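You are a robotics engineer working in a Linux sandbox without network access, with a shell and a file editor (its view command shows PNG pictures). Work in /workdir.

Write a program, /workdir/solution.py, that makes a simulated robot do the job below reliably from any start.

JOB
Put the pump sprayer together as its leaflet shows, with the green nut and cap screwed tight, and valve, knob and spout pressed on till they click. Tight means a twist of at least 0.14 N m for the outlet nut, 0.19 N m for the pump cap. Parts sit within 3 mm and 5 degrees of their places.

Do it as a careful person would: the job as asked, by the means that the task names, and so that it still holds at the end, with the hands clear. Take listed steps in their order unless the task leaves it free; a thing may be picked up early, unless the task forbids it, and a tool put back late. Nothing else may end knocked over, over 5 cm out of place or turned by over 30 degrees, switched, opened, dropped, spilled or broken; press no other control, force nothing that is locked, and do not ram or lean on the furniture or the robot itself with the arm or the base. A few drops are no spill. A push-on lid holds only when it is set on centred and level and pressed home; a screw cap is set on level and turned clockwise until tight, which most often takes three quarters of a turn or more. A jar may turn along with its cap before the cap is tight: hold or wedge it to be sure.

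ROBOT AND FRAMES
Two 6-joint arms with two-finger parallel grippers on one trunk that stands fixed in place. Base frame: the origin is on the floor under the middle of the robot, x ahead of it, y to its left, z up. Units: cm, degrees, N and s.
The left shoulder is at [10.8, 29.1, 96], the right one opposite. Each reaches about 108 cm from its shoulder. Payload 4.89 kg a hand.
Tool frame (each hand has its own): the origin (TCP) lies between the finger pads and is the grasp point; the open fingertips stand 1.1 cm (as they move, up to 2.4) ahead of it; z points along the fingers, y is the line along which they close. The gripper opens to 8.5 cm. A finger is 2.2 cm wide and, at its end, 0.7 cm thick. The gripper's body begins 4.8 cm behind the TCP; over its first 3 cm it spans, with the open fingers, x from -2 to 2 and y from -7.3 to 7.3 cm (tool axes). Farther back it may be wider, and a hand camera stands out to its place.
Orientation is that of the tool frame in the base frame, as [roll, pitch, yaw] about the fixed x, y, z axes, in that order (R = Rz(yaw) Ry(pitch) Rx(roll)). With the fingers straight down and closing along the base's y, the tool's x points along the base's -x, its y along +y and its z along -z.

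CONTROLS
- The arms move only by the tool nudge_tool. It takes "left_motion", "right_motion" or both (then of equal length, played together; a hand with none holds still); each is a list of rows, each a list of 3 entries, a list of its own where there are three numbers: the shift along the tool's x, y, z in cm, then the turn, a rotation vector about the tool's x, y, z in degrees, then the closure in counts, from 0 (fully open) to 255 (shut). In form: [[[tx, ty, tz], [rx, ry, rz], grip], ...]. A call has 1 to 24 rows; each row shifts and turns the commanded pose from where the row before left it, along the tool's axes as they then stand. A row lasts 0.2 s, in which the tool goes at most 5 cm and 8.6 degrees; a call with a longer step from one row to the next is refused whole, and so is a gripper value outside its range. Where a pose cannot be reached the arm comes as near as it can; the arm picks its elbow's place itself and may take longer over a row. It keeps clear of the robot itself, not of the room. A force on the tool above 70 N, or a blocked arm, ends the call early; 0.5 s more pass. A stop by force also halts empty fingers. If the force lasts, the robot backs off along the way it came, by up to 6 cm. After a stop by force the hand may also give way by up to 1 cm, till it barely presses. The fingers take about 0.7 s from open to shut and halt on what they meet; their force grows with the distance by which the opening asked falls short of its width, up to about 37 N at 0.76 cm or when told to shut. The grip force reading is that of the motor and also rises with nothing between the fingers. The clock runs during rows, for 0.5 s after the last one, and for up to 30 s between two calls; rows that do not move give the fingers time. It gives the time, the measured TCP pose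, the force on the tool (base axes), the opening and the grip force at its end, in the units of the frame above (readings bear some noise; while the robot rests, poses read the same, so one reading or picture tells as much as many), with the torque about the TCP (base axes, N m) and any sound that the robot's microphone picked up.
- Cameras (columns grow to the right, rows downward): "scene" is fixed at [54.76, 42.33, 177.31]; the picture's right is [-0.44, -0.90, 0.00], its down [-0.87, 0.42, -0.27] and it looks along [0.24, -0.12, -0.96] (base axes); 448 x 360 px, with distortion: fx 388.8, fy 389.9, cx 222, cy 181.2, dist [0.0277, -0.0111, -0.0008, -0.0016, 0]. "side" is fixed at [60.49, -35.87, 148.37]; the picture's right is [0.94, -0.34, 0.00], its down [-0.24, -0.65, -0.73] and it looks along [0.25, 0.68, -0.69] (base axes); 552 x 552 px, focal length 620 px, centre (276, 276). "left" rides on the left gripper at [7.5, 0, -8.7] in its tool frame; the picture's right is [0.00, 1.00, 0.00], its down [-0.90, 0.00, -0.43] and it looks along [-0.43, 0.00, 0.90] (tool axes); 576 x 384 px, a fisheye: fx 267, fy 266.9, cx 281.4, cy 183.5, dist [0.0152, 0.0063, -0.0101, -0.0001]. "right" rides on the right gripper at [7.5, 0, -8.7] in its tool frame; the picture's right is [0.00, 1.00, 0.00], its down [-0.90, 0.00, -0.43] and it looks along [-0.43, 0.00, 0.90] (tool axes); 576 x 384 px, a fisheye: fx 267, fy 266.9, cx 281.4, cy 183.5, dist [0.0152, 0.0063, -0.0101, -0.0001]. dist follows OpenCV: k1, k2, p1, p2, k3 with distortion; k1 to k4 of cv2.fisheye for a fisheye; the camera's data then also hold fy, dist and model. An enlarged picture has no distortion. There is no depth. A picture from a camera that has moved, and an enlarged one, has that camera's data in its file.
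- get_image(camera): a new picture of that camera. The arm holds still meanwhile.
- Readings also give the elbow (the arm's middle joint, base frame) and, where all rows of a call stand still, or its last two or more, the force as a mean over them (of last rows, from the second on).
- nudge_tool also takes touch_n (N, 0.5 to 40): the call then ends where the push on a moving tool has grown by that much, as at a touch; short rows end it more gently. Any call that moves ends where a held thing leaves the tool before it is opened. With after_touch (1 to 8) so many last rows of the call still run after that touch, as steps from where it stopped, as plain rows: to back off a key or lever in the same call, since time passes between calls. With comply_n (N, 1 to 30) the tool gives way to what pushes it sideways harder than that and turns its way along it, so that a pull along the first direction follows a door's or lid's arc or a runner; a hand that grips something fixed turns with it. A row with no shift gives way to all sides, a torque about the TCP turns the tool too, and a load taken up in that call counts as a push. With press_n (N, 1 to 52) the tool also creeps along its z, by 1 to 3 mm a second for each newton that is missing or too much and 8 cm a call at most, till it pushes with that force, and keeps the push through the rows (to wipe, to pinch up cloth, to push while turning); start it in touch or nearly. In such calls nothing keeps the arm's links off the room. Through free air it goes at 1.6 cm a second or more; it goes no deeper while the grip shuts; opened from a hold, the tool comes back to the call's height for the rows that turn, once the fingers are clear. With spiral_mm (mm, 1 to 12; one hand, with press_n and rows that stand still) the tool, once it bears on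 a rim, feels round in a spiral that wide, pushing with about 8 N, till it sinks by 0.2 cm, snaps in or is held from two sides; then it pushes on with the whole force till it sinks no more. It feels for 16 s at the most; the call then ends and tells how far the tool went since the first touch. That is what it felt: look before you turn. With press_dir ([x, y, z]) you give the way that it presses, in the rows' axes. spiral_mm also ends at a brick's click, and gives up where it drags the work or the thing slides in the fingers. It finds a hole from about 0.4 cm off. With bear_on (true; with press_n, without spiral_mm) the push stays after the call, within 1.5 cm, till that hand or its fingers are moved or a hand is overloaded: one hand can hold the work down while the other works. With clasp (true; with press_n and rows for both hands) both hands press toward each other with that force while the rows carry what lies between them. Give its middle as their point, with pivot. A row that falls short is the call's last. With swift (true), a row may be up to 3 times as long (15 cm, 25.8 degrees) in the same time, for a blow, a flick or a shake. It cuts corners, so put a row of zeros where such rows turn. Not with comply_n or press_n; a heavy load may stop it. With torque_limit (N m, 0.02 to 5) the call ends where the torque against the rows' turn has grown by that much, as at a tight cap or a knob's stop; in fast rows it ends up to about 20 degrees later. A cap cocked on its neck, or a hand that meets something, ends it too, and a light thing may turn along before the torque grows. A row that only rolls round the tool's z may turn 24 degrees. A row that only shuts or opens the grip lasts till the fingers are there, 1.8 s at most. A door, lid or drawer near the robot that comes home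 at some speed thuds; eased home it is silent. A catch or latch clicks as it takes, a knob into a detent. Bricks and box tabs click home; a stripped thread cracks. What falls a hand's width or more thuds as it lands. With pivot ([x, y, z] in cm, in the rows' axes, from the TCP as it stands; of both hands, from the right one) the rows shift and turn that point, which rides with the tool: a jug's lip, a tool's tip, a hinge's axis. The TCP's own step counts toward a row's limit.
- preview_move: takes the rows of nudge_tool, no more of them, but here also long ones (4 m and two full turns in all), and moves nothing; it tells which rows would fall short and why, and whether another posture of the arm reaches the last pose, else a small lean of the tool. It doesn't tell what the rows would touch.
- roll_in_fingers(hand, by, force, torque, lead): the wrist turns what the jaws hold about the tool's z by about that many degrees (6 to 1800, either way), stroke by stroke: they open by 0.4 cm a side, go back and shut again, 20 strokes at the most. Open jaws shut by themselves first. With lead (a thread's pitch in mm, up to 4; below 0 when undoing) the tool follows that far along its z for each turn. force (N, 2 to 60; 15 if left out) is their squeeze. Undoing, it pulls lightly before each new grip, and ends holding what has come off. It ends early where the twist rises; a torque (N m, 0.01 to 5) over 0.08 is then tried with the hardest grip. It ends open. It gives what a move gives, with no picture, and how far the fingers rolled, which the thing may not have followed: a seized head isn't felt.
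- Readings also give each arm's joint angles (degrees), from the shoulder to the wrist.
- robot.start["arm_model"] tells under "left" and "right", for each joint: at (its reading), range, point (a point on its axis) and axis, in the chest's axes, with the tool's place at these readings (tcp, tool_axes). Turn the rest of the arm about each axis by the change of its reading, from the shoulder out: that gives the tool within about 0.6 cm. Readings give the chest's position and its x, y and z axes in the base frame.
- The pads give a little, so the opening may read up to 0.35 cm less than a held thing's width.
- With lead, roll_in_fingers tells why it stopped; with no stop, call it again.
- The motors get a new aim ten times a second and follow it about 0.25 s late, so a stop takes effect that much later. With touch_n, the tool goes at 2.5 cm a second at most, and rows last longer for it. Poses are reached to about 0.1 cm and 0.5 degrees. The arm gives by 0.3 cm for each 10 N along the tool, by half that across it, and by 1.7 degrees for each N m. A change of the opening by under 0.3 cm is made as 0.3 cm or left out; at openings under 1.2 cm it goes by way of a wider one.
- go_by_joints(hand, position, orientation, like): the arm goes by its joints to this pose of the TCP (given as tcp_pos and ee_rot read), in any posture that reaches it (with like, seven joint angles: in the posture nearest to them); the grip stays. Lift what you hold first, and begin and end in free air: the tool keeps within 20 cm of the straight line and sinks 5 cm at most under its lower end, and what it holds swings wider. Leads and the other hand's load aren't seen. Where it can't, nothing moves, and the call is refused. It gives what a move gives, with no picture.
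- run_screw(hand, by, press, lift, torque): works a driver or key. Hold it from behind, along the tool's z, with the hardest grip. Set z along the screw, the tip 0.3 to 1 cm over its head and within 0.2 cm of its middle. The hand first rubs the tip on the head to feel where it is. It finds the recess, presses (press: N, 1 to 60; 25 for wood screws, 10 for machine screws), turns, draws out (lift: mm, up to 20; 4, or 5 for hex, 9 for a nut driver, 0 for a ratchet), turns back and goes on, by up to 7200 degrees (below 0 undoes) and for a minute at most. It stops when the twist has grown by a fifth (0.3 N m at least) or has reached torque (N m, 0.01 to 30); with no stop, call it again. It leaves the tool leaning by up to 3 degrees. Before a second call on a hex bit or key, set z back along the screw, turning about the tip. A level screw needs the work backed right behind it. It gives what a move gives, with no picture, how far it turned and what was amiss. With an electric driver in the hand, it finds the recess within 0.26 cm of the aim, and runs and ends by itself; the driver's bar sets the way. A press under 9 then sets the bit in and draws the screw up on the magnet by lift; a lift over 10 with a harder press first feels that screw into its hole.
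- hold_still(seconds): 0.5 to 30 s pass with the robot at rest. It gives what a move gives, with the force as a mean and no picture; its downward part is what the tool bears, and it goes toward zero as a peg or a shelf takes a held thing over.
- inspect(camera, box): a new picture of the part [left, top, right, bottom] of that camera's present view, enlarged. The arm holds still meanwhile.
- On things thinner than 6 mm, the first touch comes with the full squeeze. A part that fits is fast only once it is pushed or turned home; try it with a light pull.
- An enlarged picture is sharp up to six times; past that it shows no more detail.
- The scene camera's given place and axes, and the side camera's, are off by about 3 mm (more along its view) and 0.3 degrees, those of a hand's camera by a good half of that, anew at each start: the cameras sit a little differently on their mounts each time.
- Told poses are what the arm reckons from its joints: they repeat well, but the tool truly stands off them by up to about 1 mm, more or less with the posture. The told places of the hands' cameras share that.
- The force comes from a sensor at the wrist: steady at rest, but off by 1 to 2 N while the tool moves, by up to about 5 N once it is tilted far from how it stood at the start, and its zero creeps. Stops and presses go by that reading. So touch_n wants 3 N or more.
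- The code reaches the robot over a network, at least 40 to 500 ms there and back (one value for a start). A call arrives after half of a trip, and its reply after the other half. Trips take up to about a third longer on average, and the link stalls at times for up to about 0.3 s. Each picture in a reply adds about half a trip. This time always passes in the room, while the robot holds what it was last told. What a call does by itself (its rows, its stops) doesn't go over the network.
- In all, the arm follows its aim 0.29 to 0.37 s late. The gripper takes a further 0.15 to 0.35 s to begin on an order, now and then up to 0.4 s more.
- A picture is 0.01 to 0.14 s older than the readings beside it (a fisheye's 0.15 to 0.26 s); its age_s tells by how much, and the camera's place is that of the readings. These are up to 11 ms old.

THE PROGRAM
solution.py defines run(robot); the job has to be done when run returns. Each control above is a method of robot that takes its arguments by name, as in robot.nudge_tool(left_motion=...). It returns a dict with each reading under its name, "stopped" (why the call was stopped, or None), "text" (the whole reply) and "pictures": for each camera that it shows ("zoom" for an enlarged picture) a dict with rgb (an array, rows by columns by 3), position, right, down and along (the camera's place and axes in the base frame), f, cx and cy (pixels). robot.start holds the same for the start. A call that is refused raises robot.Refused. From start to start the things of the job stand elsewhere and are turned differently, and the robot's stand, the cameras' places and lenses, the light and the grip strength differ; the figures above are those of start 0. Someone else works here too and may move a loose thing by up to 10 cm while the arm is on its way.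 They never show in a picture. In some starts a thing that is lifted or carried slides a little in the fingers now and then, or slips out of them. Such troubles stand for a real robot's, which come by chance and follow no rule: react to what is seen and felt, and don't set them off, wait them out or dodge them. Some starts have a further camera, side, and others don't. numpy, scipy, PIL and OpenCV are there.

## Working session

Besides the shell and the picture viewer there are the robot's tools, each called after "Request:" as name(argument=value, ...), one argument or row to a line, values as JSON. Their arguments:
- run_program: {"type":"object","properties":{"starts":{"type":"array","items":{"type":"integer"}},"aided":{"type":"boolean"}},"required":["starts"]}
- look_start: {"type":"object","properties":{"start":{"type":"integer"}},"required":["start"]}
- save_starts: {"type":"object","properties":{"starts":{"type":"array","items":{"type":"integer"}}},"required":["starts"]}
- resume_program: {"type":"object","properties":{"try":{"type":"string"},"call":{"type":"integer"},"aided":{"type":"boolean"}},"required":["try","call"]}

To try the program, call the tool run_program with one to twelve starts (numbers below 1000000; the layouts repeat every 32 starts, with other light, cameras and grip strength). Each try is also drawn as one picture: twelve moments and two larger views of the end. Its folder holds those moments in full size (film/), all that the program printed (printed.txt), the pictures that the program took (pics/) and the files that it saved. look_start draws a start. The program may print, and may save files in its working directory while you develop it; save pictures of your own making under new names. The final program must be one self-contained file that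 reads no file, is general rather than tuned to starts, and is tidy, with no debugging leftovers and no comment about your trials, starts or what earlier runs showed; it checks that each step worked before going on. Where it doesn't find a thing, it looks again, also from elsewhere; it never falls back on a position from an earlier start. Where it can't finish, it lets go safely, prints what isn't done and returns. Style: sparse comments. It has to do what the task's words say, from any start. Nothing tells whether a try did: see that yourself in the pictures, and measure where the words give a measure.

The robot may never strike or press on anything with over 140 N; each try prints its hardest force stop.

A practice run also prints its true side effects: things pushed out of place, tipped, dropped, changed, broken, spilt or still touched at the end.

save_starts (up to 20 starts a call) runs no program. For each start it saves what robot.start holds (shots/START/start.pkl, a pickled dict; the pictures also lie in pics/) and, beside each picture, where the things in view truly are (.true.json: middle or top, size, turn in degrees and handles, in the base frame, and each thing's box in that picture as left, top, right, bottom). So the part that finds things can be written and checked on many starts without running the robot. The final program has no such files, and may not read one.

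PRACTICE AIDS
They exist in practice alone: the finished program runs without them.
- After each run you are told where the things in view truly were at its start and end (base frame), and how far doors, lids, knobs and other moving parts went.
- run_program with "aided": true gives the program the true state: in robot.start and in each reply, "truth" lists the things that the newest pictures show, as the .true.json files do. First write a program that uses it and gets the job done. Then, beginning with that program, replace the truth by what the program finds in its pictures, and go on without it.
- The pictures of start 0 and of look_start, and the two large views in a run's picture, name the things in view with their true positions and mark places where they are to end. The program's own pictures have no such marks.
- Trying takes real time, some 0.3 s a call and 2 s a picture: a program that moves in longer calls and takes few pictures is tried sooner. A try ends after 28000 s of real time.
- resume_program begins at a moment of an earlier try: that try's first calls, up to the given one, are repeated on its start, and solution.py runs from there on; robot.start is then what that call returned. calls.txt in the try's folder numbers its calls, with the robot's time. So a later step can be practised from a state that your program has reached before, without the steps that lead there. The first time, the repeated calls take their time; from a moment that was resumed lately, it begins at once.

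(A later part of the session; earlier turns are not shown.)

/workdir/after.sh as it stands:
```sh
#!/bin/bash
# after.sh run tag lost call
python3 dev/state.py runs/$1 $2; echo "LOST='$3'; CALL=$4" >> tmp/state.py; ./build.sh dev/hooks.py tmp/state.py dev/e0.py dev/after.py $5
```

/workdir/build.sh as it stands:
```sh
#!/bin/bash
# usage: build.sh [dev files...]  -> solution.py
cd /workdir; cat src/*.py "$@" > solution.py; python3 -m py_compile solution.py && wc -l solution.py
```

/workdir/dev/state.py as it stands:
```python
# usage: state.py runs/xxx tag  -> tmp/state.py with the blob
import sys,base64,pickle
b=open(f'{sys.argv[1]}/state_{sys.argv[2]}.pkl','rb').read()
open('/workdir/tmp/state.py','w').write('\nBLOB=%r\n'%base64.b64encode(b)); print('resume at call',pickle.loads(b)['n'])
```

```bash
cd /workdir && cat src/09_steps.py; cat dev/after.py dev/e0.py dev/hooks.py
```

```text
# ---------------------------------------------------------------- the steps

# Heights over the tank's foot of a part's foot: where it meets what takes it, where the
# hand lets it go, and where it ends.
Place = namedtuple('Place', 'axis mouth loose home')
PLACES = {
    'tube': Place(OUTLET, 12.0, 1.9, 1.2),
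    'nut': Place(OUTLET, 13.0, 11.35, 10.72),
    'valve': Place(VALVE_BOSS, 12.0, 10.95, 10.8),
    'ring': Place(HOME, 13.0, 12.85, 10.4),
    'barrel': Place(HOME, 13.0, 4.8, 3.95),
    'plunger': Place(HOME, 13.9, 5.2, 4.8),
    'cap': Place(HOME, 18.5, 12.05, 11.25),
    'knob': Place(HOME, 18.5, 17.2, 17.1),
    'spout': Place(OUTLET @ turn(Z, 180), 14.7, 13.5, 13.4),
}
# The twists at which a part is snug and tight. To run it down, and to tighten it: the height
# of the fingertips on it, and the push that keeps the tank from turning along.
Thread = namedtuple('Thread', 'pitch snug tight grasps pushes')
THREADS = {'nut': Thread(0.32, 0.11, 0.14, (2.5, 2.5), (22, 28)),
           'cap': Thread(0.35, 0.125, 0.19, (2.5, 1.75), (12, 16))}
# the opening of the fingertips that press on a part's top; they spare the spout's button
PRESS_GAPS = {'valve': 0.0, 'knob': 0.0, 'spout': 1.3}


def on_tank(name, height):
    return PLACES[name].axis @ shift(0, 0, height)


class Job(Bench):
    """Mounts one part after another."""

    def mount(self, name):
        scene, arm, place = self.scene, self.hand.arm, PLACES[name]
        arm.clicked, self.hand.misses, self.wanted, self.cleared = False, [], name, []
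        for attempt in range(9):
            self.is_retry = attempt > 0
            try:
                if name not in scene.riders('tank') and not self.fell_in(name):
                    self.bring(name)
                if name in THREADS:
                    self.screw(name)
                elif name in PRESS_GAPS and not arm.clicked:
                    self.push_home(name)
                return self.verify(name, place.home, is_fast=name in THREADS or arm.clicked)
            except (Trouble, self.robot.Refused) as trouble:
                if attempt == 8:
                    raise
                print(f'{name}: {trouble}; trying again')
                self.leave_in_place(name)
                self.free_hand()

    def leave_in_place(self, name):
        """Lets go of a part that is well on its way in: the tank could hang on it."""
        hand, place = self.hand, PLACES[name]
        foot = apply(inv(self.scene.poses['tank'] @ place.axis), hand.foot)
        if hand.held == name and norm(foot[:2]) < 0.5 and foot[2] < (place.loose + place.mouth) / 2:
            with suppress(Trouble):
                hand.let_go()
            self.scene.lose(name, hand.foot)

    def fell_in(self, name):
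        """Whether a part that was lost over the tank has come down in its place."""
        scene, place = self.scene, PLACES[name]
        if name in scene.poses or norm(scene.whereabouts(name) - scene.poses['tank'][:3, 3]) > 9:
            return False
        try:
            self.verify(name, place.loose if name in THREADS else place.home)
        except Trouble:
            return False
        return True

    def bring(self, name):
        """Sets a part in its place, and presses it on if it is one that clicks."""
        hand, arm, place = self.hand, self.hand.arm, PLACES[name]
        goals = Goals('tank', on_tank(name, place.loose)[None], np.zeros(1))
        self.fetch(name, goals)
        arm.clicked = False
        self.insert(goals, place.mouth - place.loose)
        if name == 'spout':
            self.aim_nozzle()
        for force in (14, 21, 27):
            if name in PRESS_GAPS and not arm.clicked:
                arm.press(force)
        arm.ease()
        hand.let_go()
        self.scene.seat(name, 'tank', on_tank(name, place.loose if name in THREADS else place.home))

    def aim_nozzle(self):
        hand, scene = self.hand, self.scene
        for _ in range(3):
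            view = hand.view_of('spout', 'tank')
            is_seen = hand.see_hold(view, (0, -5, 5, -10, 10, -16, 16))
            if not is_seen or not self.sight('tank', view):
                return
            goal = scene.poses['tank'] @ PLACES['spout'].axis
            error = rotation_between(scene.poses['spout'], goal)[2]
            if abs(error) < 1.2:
                return
            hand.check(hand.arm.slide(turn(Z, error, hand.foot) @ hand.arm.aim))

    def stroke(self, name, tips, gap, opening):
        """The start and length of the longest free turn about a part, fingertips at that height."""
        hand = self.hand
        point = (self.scene.poses['tank'] @ on_tank(name, tips + fingertip(gap)))[:3, 3]
        upright = frame(point, -Z, X)
        tools = np.array([hand.arm.rolled(upright, roll) for roll in range(-150, 151, 5)])
        shut, opened = (hand.room(tools, width, (name,)) > 0 for width in (gap, opening))
        effort = hand.effort(tools)
        strokes = [(j - i - effort[i], i, j)
                   for i, j in itertools.combinations(np.flatnonzero(opened), 2) if shut[i:j].all()]
        if not strokes:
            raise Trouble(f'there is no room for the fingers at the {name}')
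        _, i, j = max(strokes)
        return tools[i], 5 * (j - i)

    def come_over(self, name, tips, gap, opening):
        """Brings the hand 2 cm over the start of a stroke; gives that start and the length."""
        hand, scene = self.hand, self.scene
        hand.arm.set_gap(opening)
        for _ in range(5):
            tank = scene.poses['tank']
            tool, span = self.stroke(name, tips, gap, opening)
            hand.travel(shift(0, 0, 2) @ tool)
            if not self.sight('tank'):
                self.find('tank')
            elif near(scene.poses['tank'], tank, 0.8, 8):
                tool = scene.poses['tank'] @ inv(tank) @ tool
                hand.check(hand.arm.slide(shift(0, 0, 2) @ tool))
                return tool, span
        raise Trouble('the tank cannot be made out')

    def screw(self, name):
        """Runs a part down its thread stroke by stroke, and tightens it."""
        hand, arm, thread = self.hand, self.hand.arm, THREADS[name]
        width, is_snug, more = MOUNTING_GRIPS[name][0].width, False, 0
        for _ in range(20):
            foot = self.scene.seats[name][1][2, 3]
            tool, span = self.come_over(name, foot + thread.grasps[is_snug], width, width + 0.7)
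            hand.check(arm.slide(tool, 0.45, touch_n=5))
            zero = arm.read('torque')[2]
            arm.set_gap(0)
            if abs(arm.gap - width + 0.1) > 0.5:
                hand.let_go(width)
                self.verify(name, foot)
                continue
            height = arm.pose[2, 3]
            if is_snug:
                went, torque = self.tighten(thread, min(span, 40), zero, thread.pushes[1] + more)
            else:
                went, torque = self.run_down(thread, span, zero)
            has_slid = arm.pose[2, 3] < height - 0.3
            arm.ease()
            arm.set_gap(width + 0.7)
            hand.check(arm.lift(2))
            foot = max(PLACES[name].home, foot - thread.pitch * went / 360)
            self.scene.seat(name, 'tank', on_tank(name, foot))
            if torque > (1.15 if more else 1.35) * thread.tight:
                return
            if is_snug and torque > thread.snug:
                more = np.clip(more + (-2.5 if has_slid else 4), -4, 16)
            is_snug = int(torque >= thread.snug)
        raise Trouble(f'the {name} does not get tight')

    def run_down(self, thread, span, zero):
        arm, went = self.hand.arm, 0
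        arm.press(thread.pushes[0])
        while went < span - 4:
            limit = max(0.03, thread.snug - arm.read('torque')[2] + zero)
            step, stopped = arm.wind(min(33, span - went), thread.pushes[0], torque_limit=limit)
            went += step
            if stopped or arm.read('torque')[2] - zero > thread.snug - 0.02:
                return went, thread.snug
        return went, 0.0

    def tighten(self, thread, span, zero, push):
        """Turns by small steps till the twist is ample or rises no more; gives turn and twist."""
        arm, torques = self.hand.arm, [0.0, 0.0]
        arm.press(push)
        while 5 * (len(torques) - 1) <= span and torques[-1] < thread.tight + 0.1:
            arm.wind(5, push)
            torques.append(arm.read('torque')[2] - zero)
            if 1.35 * thread.tight < max(torques) < max(torques[:-2]) + 0.015:
                break
        return 5 * (len(torques) - 2), max(torques)

    def push_home(self, name):
        """Presses on a part's top with the fingertips till it clicks."""
        arm, gap = self.hand.arm, PRESS_GAPS[name]
        top = PLACES[name].loose + SHAPES[name].corners[:, 2].max()
        self.come_over(name, top + 0.3, gap, gap)
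        arm.lift(-3.2, 0.45, touch_n=4)
        for force in (25, 35, 45):
            if not arm.clicked:
                arm.press(force)
        arm.ease()
        self.hand.check(arm.lift(STAND_OFF))
        if not arm.clicked:
            self.verify(name, PLACES[name].loose)
            raise Trouble(f'the {name} does not click')

    def verify(self, name, height, is_fast=False):
        """Makes sure that a part is seen in its place; if not, a loose one counts as lost."""
        hand, scene = self.hand, self.scene
        play, least = 0.2 if name == 'ring' else 0.04, 0.3 if is_fast else 0.58
        for roll in (None, 0, -100, 100):
            scene.seats.pop(name, None)
            scene.put(name, scene.poses['tank'] @ on_tank(name, height))
            if roll is not None:
                with suppress(NoWay):
                    hand.travel(hand.viewpoint(scene.whereabouts(name) + 15 * Z, (11, 16), roll))
            view = hand.view_of('tank', name)
            is_seen = self.sight('tank', view)
            scene.seat(name, 'tank', on_tank(name, height))
            if not is_seen:
                if roll is not None:
                    self.find('tank')
                continue
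            scene.screen(view, name)
            seat, slack = scene.poses[name], (play, play, 0.2, 1, 1, 5)
            fit = best_of(refine([view], SHAPES[name], seat @ turn(Z, yaw), slack, reach=0.2 + play)
                          for yaw in ((0, -6, 6) if name == 'spout' else (0,)))
            if fit.score > least and near(fit.pose, seat, 0.26 + play, 5):
                return
        if not is_fast:
            scene.lose(name, scene.middle(name))
        raise Trouble(f'the {name} is not seen in its place')

    def stand_clear(self):
        if self.hand:
            self.free_hand()
            self.hand.travel(self.hand.arm.tuck())


def run(robot):
    job, left = Job(robot), list(PARTS)
    try:
        job.prepare()
        while left:
            job.mount(left[0])
            print(f'The {left.pop(0)} is in place.')
    except Exception as trouble:
        print(f'Not mounted: {", ".join(left)}. The reason: {trouble}.')
    try:
        job.stand_clear()
    except Exception as trouble:
        print(f'The hand may not be clear: {trouble}.')

_begin=begin
def begin(robot):
    j=_begin(robot); a=j.hand.arm; PX.n=CALL
    a.aim=a.pose; a.closure=round(255*max(0,1-a.gap/FULL_GAP)); j.scene.lose(LOST,a.pose[:3,3])
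    return j

def wrapm(cls,name,after=None,before=None):
    f=getattr(cls,name)
    def g(s,*a,**k):
        if before: before(s,*a,**k)
        t=time.process_time(); r=f(s,*a,**k)
        if after: after(s,r,time.process_time()-t,*a,**k)
        return r
    setattr(cls,name,g)
def in_tank(sc,p): return apply(inv(sc.poses['tank']),p)
wrapm(Bench,'choose',lambda s,r,t,name,goals: log('plan',name,round(r[0].cost,2),*(() if r[0].tool is None else ('mount' if r[1] is goals else 'any' if not r[1] else 'up' if r[1].poses[0][2,2]>.9 else 'lie','' if r[2] else 'CLAMP','tilt',round(angle(r[0].tool[:3,2],-Z)),'roll',round(s.hand.arm.posture(r[0].tool).roll[0]))),'cpu %.1f'%t))
wrapm(Hand,'take',lambda s,r,t,name,plan,*a: log('took',name,s.arm.gap,plan.width,s.arm.read('grip_force'),s.arm.read('force')),lambda s,name,*a: log('take',name,s.scene.middle(name),'tilt %.0f'%angle(s.scene.poses[name][:3,2],Z),tr(name)))
wrapm(Bench,'find',lambda s,r,t,name: log('found',s.scene.middle(name),s.scene.poses[name][:3,2],tr(name),'cpu %.1f'%t),lambda s,name: print('FIND',name))
wrapm(Bench,'make_room',lambda s,r,t,name,*a: print('MAKE ROOM',name,r,'cpu %.0f'%t))
wrapm(Bench,'study',None,lambda s,name: print('STUDY',name))
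wrapm(Hand,'lower',lambda s,r,t,d: log('lowered to',in_tank(s.scene,s.foot),s.arm.read('force')),lambda s,d: log('lower from',in_tank(s.scene,s.foot),tr(s.held)))
wrapm(Arm,'press',lambda s,r,t,f: log('press',f,s.read('force'),'tips %.2f'%(s.pose[2,3]-72-fingertip(s.gap))))
wrapm(Arm,'wind',lambda s,r,t,d,f,**k: log('wind %.0f'%r[0],'F',s.read('force').round(),'T %.2f'%s.read('torque')[2],'tips %.2f'%(s.pose[2,3]-72-fingertip(s.gap)),'gap',s.gap))
wrapm(Job,'tighten',lambda s,r,t,*a: print('tighten',a[1],a[3],'%.2f'%a[2],'-> %d %.2f'%r))
wrapm(Job,'mount',lambda s,r,t,name: (log('done',name,'cpu %.0f'%t,tr(name),tr('tank')),save_state(name,s)))
wrapm(Bench,'survey',lambda s,r,t: log('survey cpu %.0f'%t,{k:(s.scene.middle(k)[:2]-PX.truth[k]['centre'][:2]).round(1).tolist() if k in s.scene.poses and k in PX.truth else k in s.scene.poses for k in THINGS}))
wrapm(Bench,'prepare',lambda s,r,t: (log('mount',s.hand.camera.mount),save_state('cal',s)))
wrapm(Bench,'free_hand',None,lambda s: log('free_hand',s.hand.held))
_search=Scene.search
def search(s,view,name,*a,**k):
    QUIET[0]+=1; t=time.process_time()
    try: f=_search(s,view,name,*a,**k)
    finally: QUIET[0]-=1
    if JOB[0] and JOB[0].hand: dump(view,s.whole(name),f,f.pose if f.pose is not None else HOME,(dict(s.__dict__),0,0,0,0),'SEARCH %.1fs'%(time.process_time()-t))
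    return f
Scene.search=search
_T=Trouble.__init__
NT=[0]
def _init(s,*a):
    _T(s,*a); NT[0]+=1
    if NT[0]>24 or PX.t>3000: print('Not mounted: DEV LIMIT'); raise SystemExit
    log('TROUBLE',*a,'<',' '.join(f.name for f in traceback.extract_stack()[-9:-1] if f.name!='g'))
Trouble.__init__=_init
_run=run; _Job=Job
def begin(robot):
    global PX
    if 'BLOB' in globals(): j=load_state(robot,BLOB,_Job)
    else: PX=Proxy(robot); j=_Job(PX); j.tag=None
    JOB[0]=j
    return j
def run(robot):
    global Job
    j=begin(robot)
    if j.tag:
        j.prepare=lambda: None
        done=PARTS[:PARTS.index(j.tag)+1] if j.tag in PARTS else ()
        m=j.mount; j.mount=lambda name: None if name in done else m(name)
    Job=lambda robot: j
    try: _run(PX)
    except SystemExit: pass
    _print('real cpu %.0f'%time.process_time())
def photo(j,tag):
    h,sc=j.hand,j.scene
    v=h.camera.view(apply(sc.poses['tank'],np.vstack([circle(6.5,10),circle(3,19)])))
    cv2.imwrite('p_%s.jpg'%tag,draw(v,[])); return v
_examine=Scene.examine
def examine(s,views,name,point):
    QUIET[0]+=1; DEPTH[0]+=1; t=time.process_time()
    try: f=_examine(s,views,name,point)
    finally: QUIET[0]-=1; DEPTH[0]-=1
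    t=time.process_time()-t
    for i,v in enumerate(views): dump(v,SHAPES[name],f,shift(point-SHAPES[name].middle),(dict(s.__dict__),point,0,0,0),'EXAMINE %.0fs'%t if i==0 else None)
    if f.score: log('   at',apply(f.pose,SHAPES[name].middle),'tilt %.0f'%angle(f.pose[:3,2],Z),tr(name))
    return f
Scene.examine=examine
wrapm(Bench,'slide_tank',lambda s,r,t,name,*a: print('SLIDE TANK',name,r,'cpu %.0f'%t,s.scene.poses['tank'][:2,3],tr('tank')))
wrapm(Hand,'load',lambda s,r,t: log('load %.1f'%r))
wrapm(Hand,'has_caught',lambda s,r,t,l: r and print('CAUGHT',s.held))

# ======== dev hooks
import sys, pickle, base64, os, traceback, time
np.set_printoptions(precision=2,suppress=True,linewidth=170)
_print=print
LOGF=[None]; SAID=[]
def wr(*a):
    if LOGF[0] is None: LOGF[0]=open('log.txt','w')
    _print(*a,file=LOGF[0],flush=True)
def log(*a): wr('#%d t%.0f'%(PX.n,PX.t),*a)
def print(*a,**k):
    log('PRINT',*a)
    if sys.exc_info()[0] and not issubclass(sys.exc_info()[0],(Trouble,Lost)): wr(traceback.format_exc()); _print(traceback.format_exc()[-600:])
    if 'is in place' not in str(a[0]) and (len(SAID)<0 or 'Not mounted' in str(a[0])): SAID.append(1); _print('#%d'%PX.n,*a,**k)
class Proxy:
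    def __init__(s,rb,n=0): s.rb=rb; s.n=n; s.start=rb.start; s.Refused=rb.Refused; s.truth={}; s.t=0; s.note(rb.start)
    def note(s,r):
        for t in r.get('truth',[]) or []:
            k=t['name'].split()[-1]; o=s.truth.get(k)
            s.truth[k]=dict(t,n=s.n)
    def __getattr__(s,k):
        f=getattr(s.rb,k)
        def g(**kw):
            r=f(**kw); s.n+=1; s.t=r.get('t',s.t); s.note(r)
            extra=[l for l in r.get('text','').split('\n') if l.split(':')[0] not in r and not l.startswith(('left_','right_','chest'))] if k not in('inspect','get_image') else []
            if r.get('stopped') or extra or r.get('heard'): wr('   #%d t%.0f %s: %s %s %s'%(s.n,s.t,k,(r.get('stopped') or '').split('; the commanded')[0].replace('the force on the tool changed by as much as was asked','touch').replace('stopped in ',''),r.get('heard') or '',' '.join(extra)[:260]))
            return r
        return g
PX=None; SHOT=[0]; JOB=[None]
def tr(name):
    t=PX.truth.get(name)
    return '' if not t else 'truth@%d %s tilt %s yaw %s'%(t['n'],t['centre'],t.get('tilt'),t.get('yaw'))
def draw(view, items, scale=1):
    im=np.clip(view.rgb[...,::-1],0,255).astype(np.uint8).copy()
    for shape,pose in items:
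        if pose is None: continue
        for p in outline(view,shape,pose,160).pixels:
            cv2.circle(im,(int(p[0]*16),int(p[1]*16)),9,(255,0,255),-1,cv2.LINE_AA,4)
    return im
def flat(s): return dict(s.__dict__,members=[(flat(m),a) for m,a in s.members])
def shape_name(shape): return next((k for k,v in SHAPES.items() if v is shape or shape.members and v is shape.members[0][0]),'work')
def dump(view,shape,f,g,args,kind='fit',axes=np.eye(3)):
    name=shape_name(shape)
    SHOT[0]+=1; tag='v%04d_%02d_%s'%(PX.n,SHOT[0]%100,name)
    cv2.imwrite(tag+'.jpg',draw(view,[(shape,f.pose)]),[cv2.IMWRITE_JPEG_QUALITY,80])
    pickle.dump((dict(view.__dict__,cache={},rgb=cv2.imencode('.jpg',np.clip(view.rgb,0,255).astype(np.uint8),[cv2.IMWRITE_JPEG_QUALITY,97])[1],robot=flat(view.robot),things=flat(view.things)),name,flat(shape),*args,f.pose),open(tag+'.pkl','wb'))
    if kind is None: return
    if f.pose is not None: log('  '+kind,tag,'%.2f'%f.score,'d',(apply(f.pose,shape.middle)-apply(g,shape.middle))@axes,'r',(g[:3,:3]@rotation_between(g,f.pose)@axes).round(1))
    else: log('  '+kind,tag,'none')
_locate,_refine=locate,refine
QUIET=[0]; DEPTH=[0]
def locate(views,shape,guesses,spread,slack,axes=np.eye(3),keep_height=True):
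    DEPTH[0]+=1
    try: f=_locate(views,shape,guesses,spread,slack,axes,keep_height)
    finally: DEPTH[0]-=1
    if views[0].size[0]<700 and not QUIET[0]:
        dump(views[0],shape,f,guesses[len(guesses)//2] if len(guesses)>10 else guesses[0],(guesses,spread,slack,axes,keep_height),'fit',axes)
    return f
def refine(views,shape,guess,slack,*a,**k):
    f=_refine(views,shape,guess,slack,*a,**k)
    if not DEPTH[0] and not QUIET[0]: dump(views[0],shape,f,guess,([guess],0,slack,np.eye(3),True),'VERIFY')
    return f
def save_state(tag,job):
    h=job.hand
    st=dict(n=PX.n,scene=dict(job.scene.__dict__),white=job.overhead.white,side=h.arm.side,cam=(h.camera.white,h.camera.mount),tag=tag,
            held=(h.held,h.hold,h.width),arms=[(a.aim,a.closure,a.first_heading,a.clicked) for a in job.arms],
            start={k:v for k,v in PX.start.items() if k in('arm_model','chest position')},
            lens={k:(p['f'],p['cx'],p['cy'],p['rgb'].shape) for k,p in PX.start['pictures'].items()})
    pickle.dump(st,open('state_%s.pkl'%tag,'wb')); log('saved',tag)
def load_state(robot,blob,cls):
    global PX
    st=pickle.loads(base64.b64decode(blob))
    PX=Proxy(robot,st['n']); s=dict(robot.start); s.update(st['start'])
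    if 'left_tcp_pos' not in s: s.update(robot.hold_still(seconds=0.5)); PX.n+=1
    s['pictures']={k:dict(f=f,cx=cx,cy=cy,rgb=np.zeros(sh,np.uint8)) for k,(f,cx,cy,sh) in st['lens'].items()}
    PX.start=s; job=cls(PX)
    for a,v in zip(job.arms,st['arms']): a.aim,a.closure,a.first_heading,a.clicked=v
    job.scene.__dict__.update(st['scene'])
    job.overhead.white=st['white']
    job.hand=h=Hand(PX,job.arms[st['side']=='right'],job.scene); h.camera.white,h.camera.mount=st['cam']; h.held,h.hold,h.width=st['held']
    job.tag=st['tag']
    return job
_follow=Arm.follow
def follow(s,poses,**k):
    h=JOB[0].hand if JOB[0] else None
    if h and h.held and len(poses)>3 and not k:
        z=[p[2,3] for p in (s.aim,*poses)]; ex=max(z)-max(z[0],z[-1])
        log('carry',h.held,len(poses),'z %.0f %.0f %.0f'%(z[0],max(z),z[-1]),'HIGH %.0f'%ex if ex>6 else '')
        if ex>6: pickle.dump((s.aim,poses[-1]),open('high_%d.pkl'%PX.n,'wb')); save_state('high%d'%PX.n,JOB[0])
    return _follow(s,poses,**k)
Arm.follow=follow
```

```bash
cd /workdir && ./after.sh 056_start146 cap knob 529 dev/one.py && tail -c 600 solution.py
```

```text
resume at call 517
2484 solution.py
gle(f.pose[:3,2],Z),tr(name))
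    return f
Scene.examine=examine
wrapm(Bench,'slide_tank',lambda s,r,t,name,*a: print('SLIDE TANK',name,r,'cpu %.0f'%t,s.scene.poses['tank'][:2,3],tr('tank')))
wrapm(Hand,'load',lambda s,r,t: log('load %.1f'%r))
wrapm(Hand,'has_caught',lambda s,r,t,l: r and print('CAUGHT',s.held))

_begin=begin
def begin(robot):
    j=_begin(robot); a=j.hand.arm; PX.n=CALL
    a.aim=a.pose; a.closure=round(255*max(0,1-a.gap/FULL_GAP)); j.scene.lose(LOST,a.pose[:3,3])
    return j

_m=Job.mount
def mount(s,name):
    _m(s,name)
    if name==LOST: raise SystemExit
Job.mount=mount
```

Request:
resume_program(
  try="056_start146",
  call=529,
  aided=true,
)

```text
start 146: the program ran to its end; ended at 1211 s after 96 calls; force stops 0; side effects: none; picture: runs/057_start146/film.png
truly, at the start (base frame, cm): sprayer tank middle [82.4, 30.2, 78.5], turned -15.0 degrees; suction tube middle [72.9, 45.3, 79.1], turned -87.0 degrees; sealing ring middle [80.1, 0.7, 72.4], turned -44.0 degrees; pump barrel middle [83.8, 53.8, 76.9], turned 77.0 degrees; pump plunger middle [79.4, 45.6, 80.0], turned -87.0 degrees; outlet nut middle [65.5, 1.5, 73.4], turned -19.0 degrees; safety valve middle [66.4, 10.3, 73.2], turned -47.0 degrees; pump cap middle [74.8, 10.2, 73.5], turned -90.0 degrees; pump knob middle [87.7, 11.6, 73.5], turned 180.0 degrees; spray spout middle [63.0, 22.9, 72.9], turned -75.0 degrees; spout rest middle [72.2, 19.3, 73.2], turned -90.0 degrees; parts block middle [79.1, 45.6, 75.7], turned -87.0 degrees
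truly, at the end (base frame, cm): sprayer tank middle [82.4, 30.2, 78.5], turned -15.0 degrees; suction tube middle [75.1, 32.2, 79.1], turned 46.0 degrees; sealing ring middle [79.5, 31.2, 82.8], turned -69.0 degrees; pump barrel middle [79.5, 31.1, 80.9], turned -84.0 degrees; pump plunger middle [79.5, 31.1, 83.6], turned -117.0 degrees; outlet nut middle [75.1, 32.2, 84.7], turned 95.0 degrees; safety valve middle [78.3, 26.6, 84.4], turned -120.0 degrees; pump cap middle [79.5, 31.0, 84.9], turned -95.0 degrees; pump knob middle [79.5, 31.1, 90.6], turned -9.0 degrees; spray spout middle [63.0, 22.9, 72.9], turned -75.0 degrees; parts block middle [79.1, 48.2, 75.7], turned -101.0 degrees; spout rest middle [72.2, 19.3, 73.2], turned -90.0 degrees; sprayer leaflet middle [108.6, 33.0, 85.3], turned -90.0 degrees
real cpu 25
```

```bash
cd /workdir && ./after.sh 056_start148 plunger cap 332 dev/one.py
```

```text
resume at call 320
2484 solution.py
```

Request:
resume_program(
  try="056_start148",
  call=332,
  aided=true,
)

```text
start 148: the program ran to its end; ended at 887 s after 181 calls; force stops 0; side effects: none; picture: runs/058_start148/film.png
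truly, at the start (base frame, cm): sprayer tank middle [82.9, 15.1, 78.5], turned -88.0 degrees; suction tube middle [65.2, 43.7, 79.1], turned -92.0 degrees; sealing ring middle [68.2, 7.6, 72.4], turned -88.0 degrees; pump barrel middle [85.3, 43.6, 76.9], turned 41.0 degrees; pump plunger middle [71.7, 43.5, 80.0], turned -92.0 degrees; outlet nut middle [79.4, 1.6, 73.4], turned 153.0 degrees; safety valve middle [61.8, 17.5, 73.2], turned 10.0 degrees; pump cap middle [90.1, 33.2, 73.5], turned 95.0 degrees; pump knob middle [67.1, 52.5, 73.5], turned -21.0 degrees; spray spout middle [61.1, 27.0, 72.9], turned 124.0 degrees; parts block middle [71.4, 43.5, 75.7], turned -92.0 degrees; spout rest middle [67.2, 24.3, 73.2], turned -90.0 degrees
truly, at the end (base frame, cm): sprayer tank middle [83.2, 15.2, 78.5], turned -99.0 degrees; suction tube middle [84.4, 22.7, 79.1], turned -124.0 degrees; sealing ring middle [83.6, 18.2, 82.8], turned -88.0 degrees; pump barrel middle [83.6, 18.2, 80.9], turned 124.0 degrees; pump plunger middle [83.6, 18.2, 83.6], turned -129.0 degrees; outlet nut middle [84.4, 22.8, 84.7], turned 125.0 degrees; safety valve middle [79.1, 18.9, 84.4], turned -167.0 degrees; pump cap middle [83.6, 18.2, 84.8], turned 180.0 degrees; pump knob middle [67.1, 52.5, 73.5], turned -21.0 degrees; spray spout middle [61.1, 27.0, 72.9], turned 124.0 degrees; spout rest middle [67.2, 24.3, 73.2], turned -90.0 degrees; sprayer leaflet middle [106.4, 38.0, 85.3], turned -93.0 degrees; parts block middle [71.4, 43.5, 75.7], turned -92.0 degrees; blue tape gun middle [106.6, -18.2, 74.9], turned -170.0 degrees
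real cpu 27
```

```bash
cd /workdir && ./after.sh 056_start134 barrel plunger 331 dev/one.py
```

```text
resume at call 319
2484 solution.py
```

Request:
resume_program(
  try="056_start134",
  call=331,
  aided=true,
)

```text
start 134: the program ran to its end; ended at 1328 s after 256 calls; force stops 0; side effects: none; picture: runs/059_start134/film.png
truly, at the start (base frame, cm): sprayer tank middle [75.7, 30.5, 78.5], turned -35.0 degrees; suction tube middle [74.2, 49.8, 79.1], turned -108.0 degrees; sealing ring middle [58.6, 31.2, 72.4], turned 93.0 degrees; pump barrel middle [59.6, 26.0, 76.9], turned 23.0 degrees; pump plunger middle [80.4, 47.8, 80.0], turned -108.0 degrees; outlet nut middle [70.8, -2.6, 73.4], turned -116.0 degrees; safety valve middle [85.7, 4.7, 73.2], turned 4.0 degrees; pump cap middle [64.3, 9.7, 73.5], turned 20.0 degrees; pump knob middle [89.9, 13.2, 73.5], turned 77.0 degrees; spray spout middle [60.0, 36.0, 72.9], turned 67.0 degrees; spout rest middle [67.2, 19.3, 73.2], turned -90.0 degrees
truly, at the end (base frame, cm): sprayer tank middle [71.4, 31.9, 78.5], turned -28.0 degrees; suction tube middle [64.7, 35.5, 79.1], turned 173.0 degrees; sealing ring middle [68.7, 33.4, 82.8], turned 91.0 degrees; pump barrel middle [68.9, 33.2, 80.9], turned -36.0 degrees; pump plunger middle [68.8, 33.2, 83.6], turned -4.0 degrees; outlet nut middle [64.7, 35.5, 84.7], turned -63.0 degrees; safety valve middle [66.6, 29.2, 84.4], turned -175.0 degrees; pump cap middle [64.3, 9.7, 73.5], turned 20.0 degrees; pump knob middle [89.9, 13.2, 73.5], turned 77.0 degrees; spray spout middle [60.0, 36.0, 72.9], turned 67.0 degrees; spout rest middle [67.2, 19.3, 73.2], turned -90.0 degrees; parts block middle [80.2,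 47.8, 75.7], turned -108.0 degrees; sprayer leaflet middle [106.3, 20.8, 85.3], turned -89.0 degrees
truly, parts that move: brown carton right top flap turns from 90 (shut) to 0 (open) degrees: -0 at the start, -0 to -0 on the way, -0 at the end
real cpu 248
```

```bash
cd /workdir && ./build.sh && python3 dev/lint.py 100 v; cp -r src tmp/src_060
```

```text
2305 solution.py
0 long lines of 2305
```

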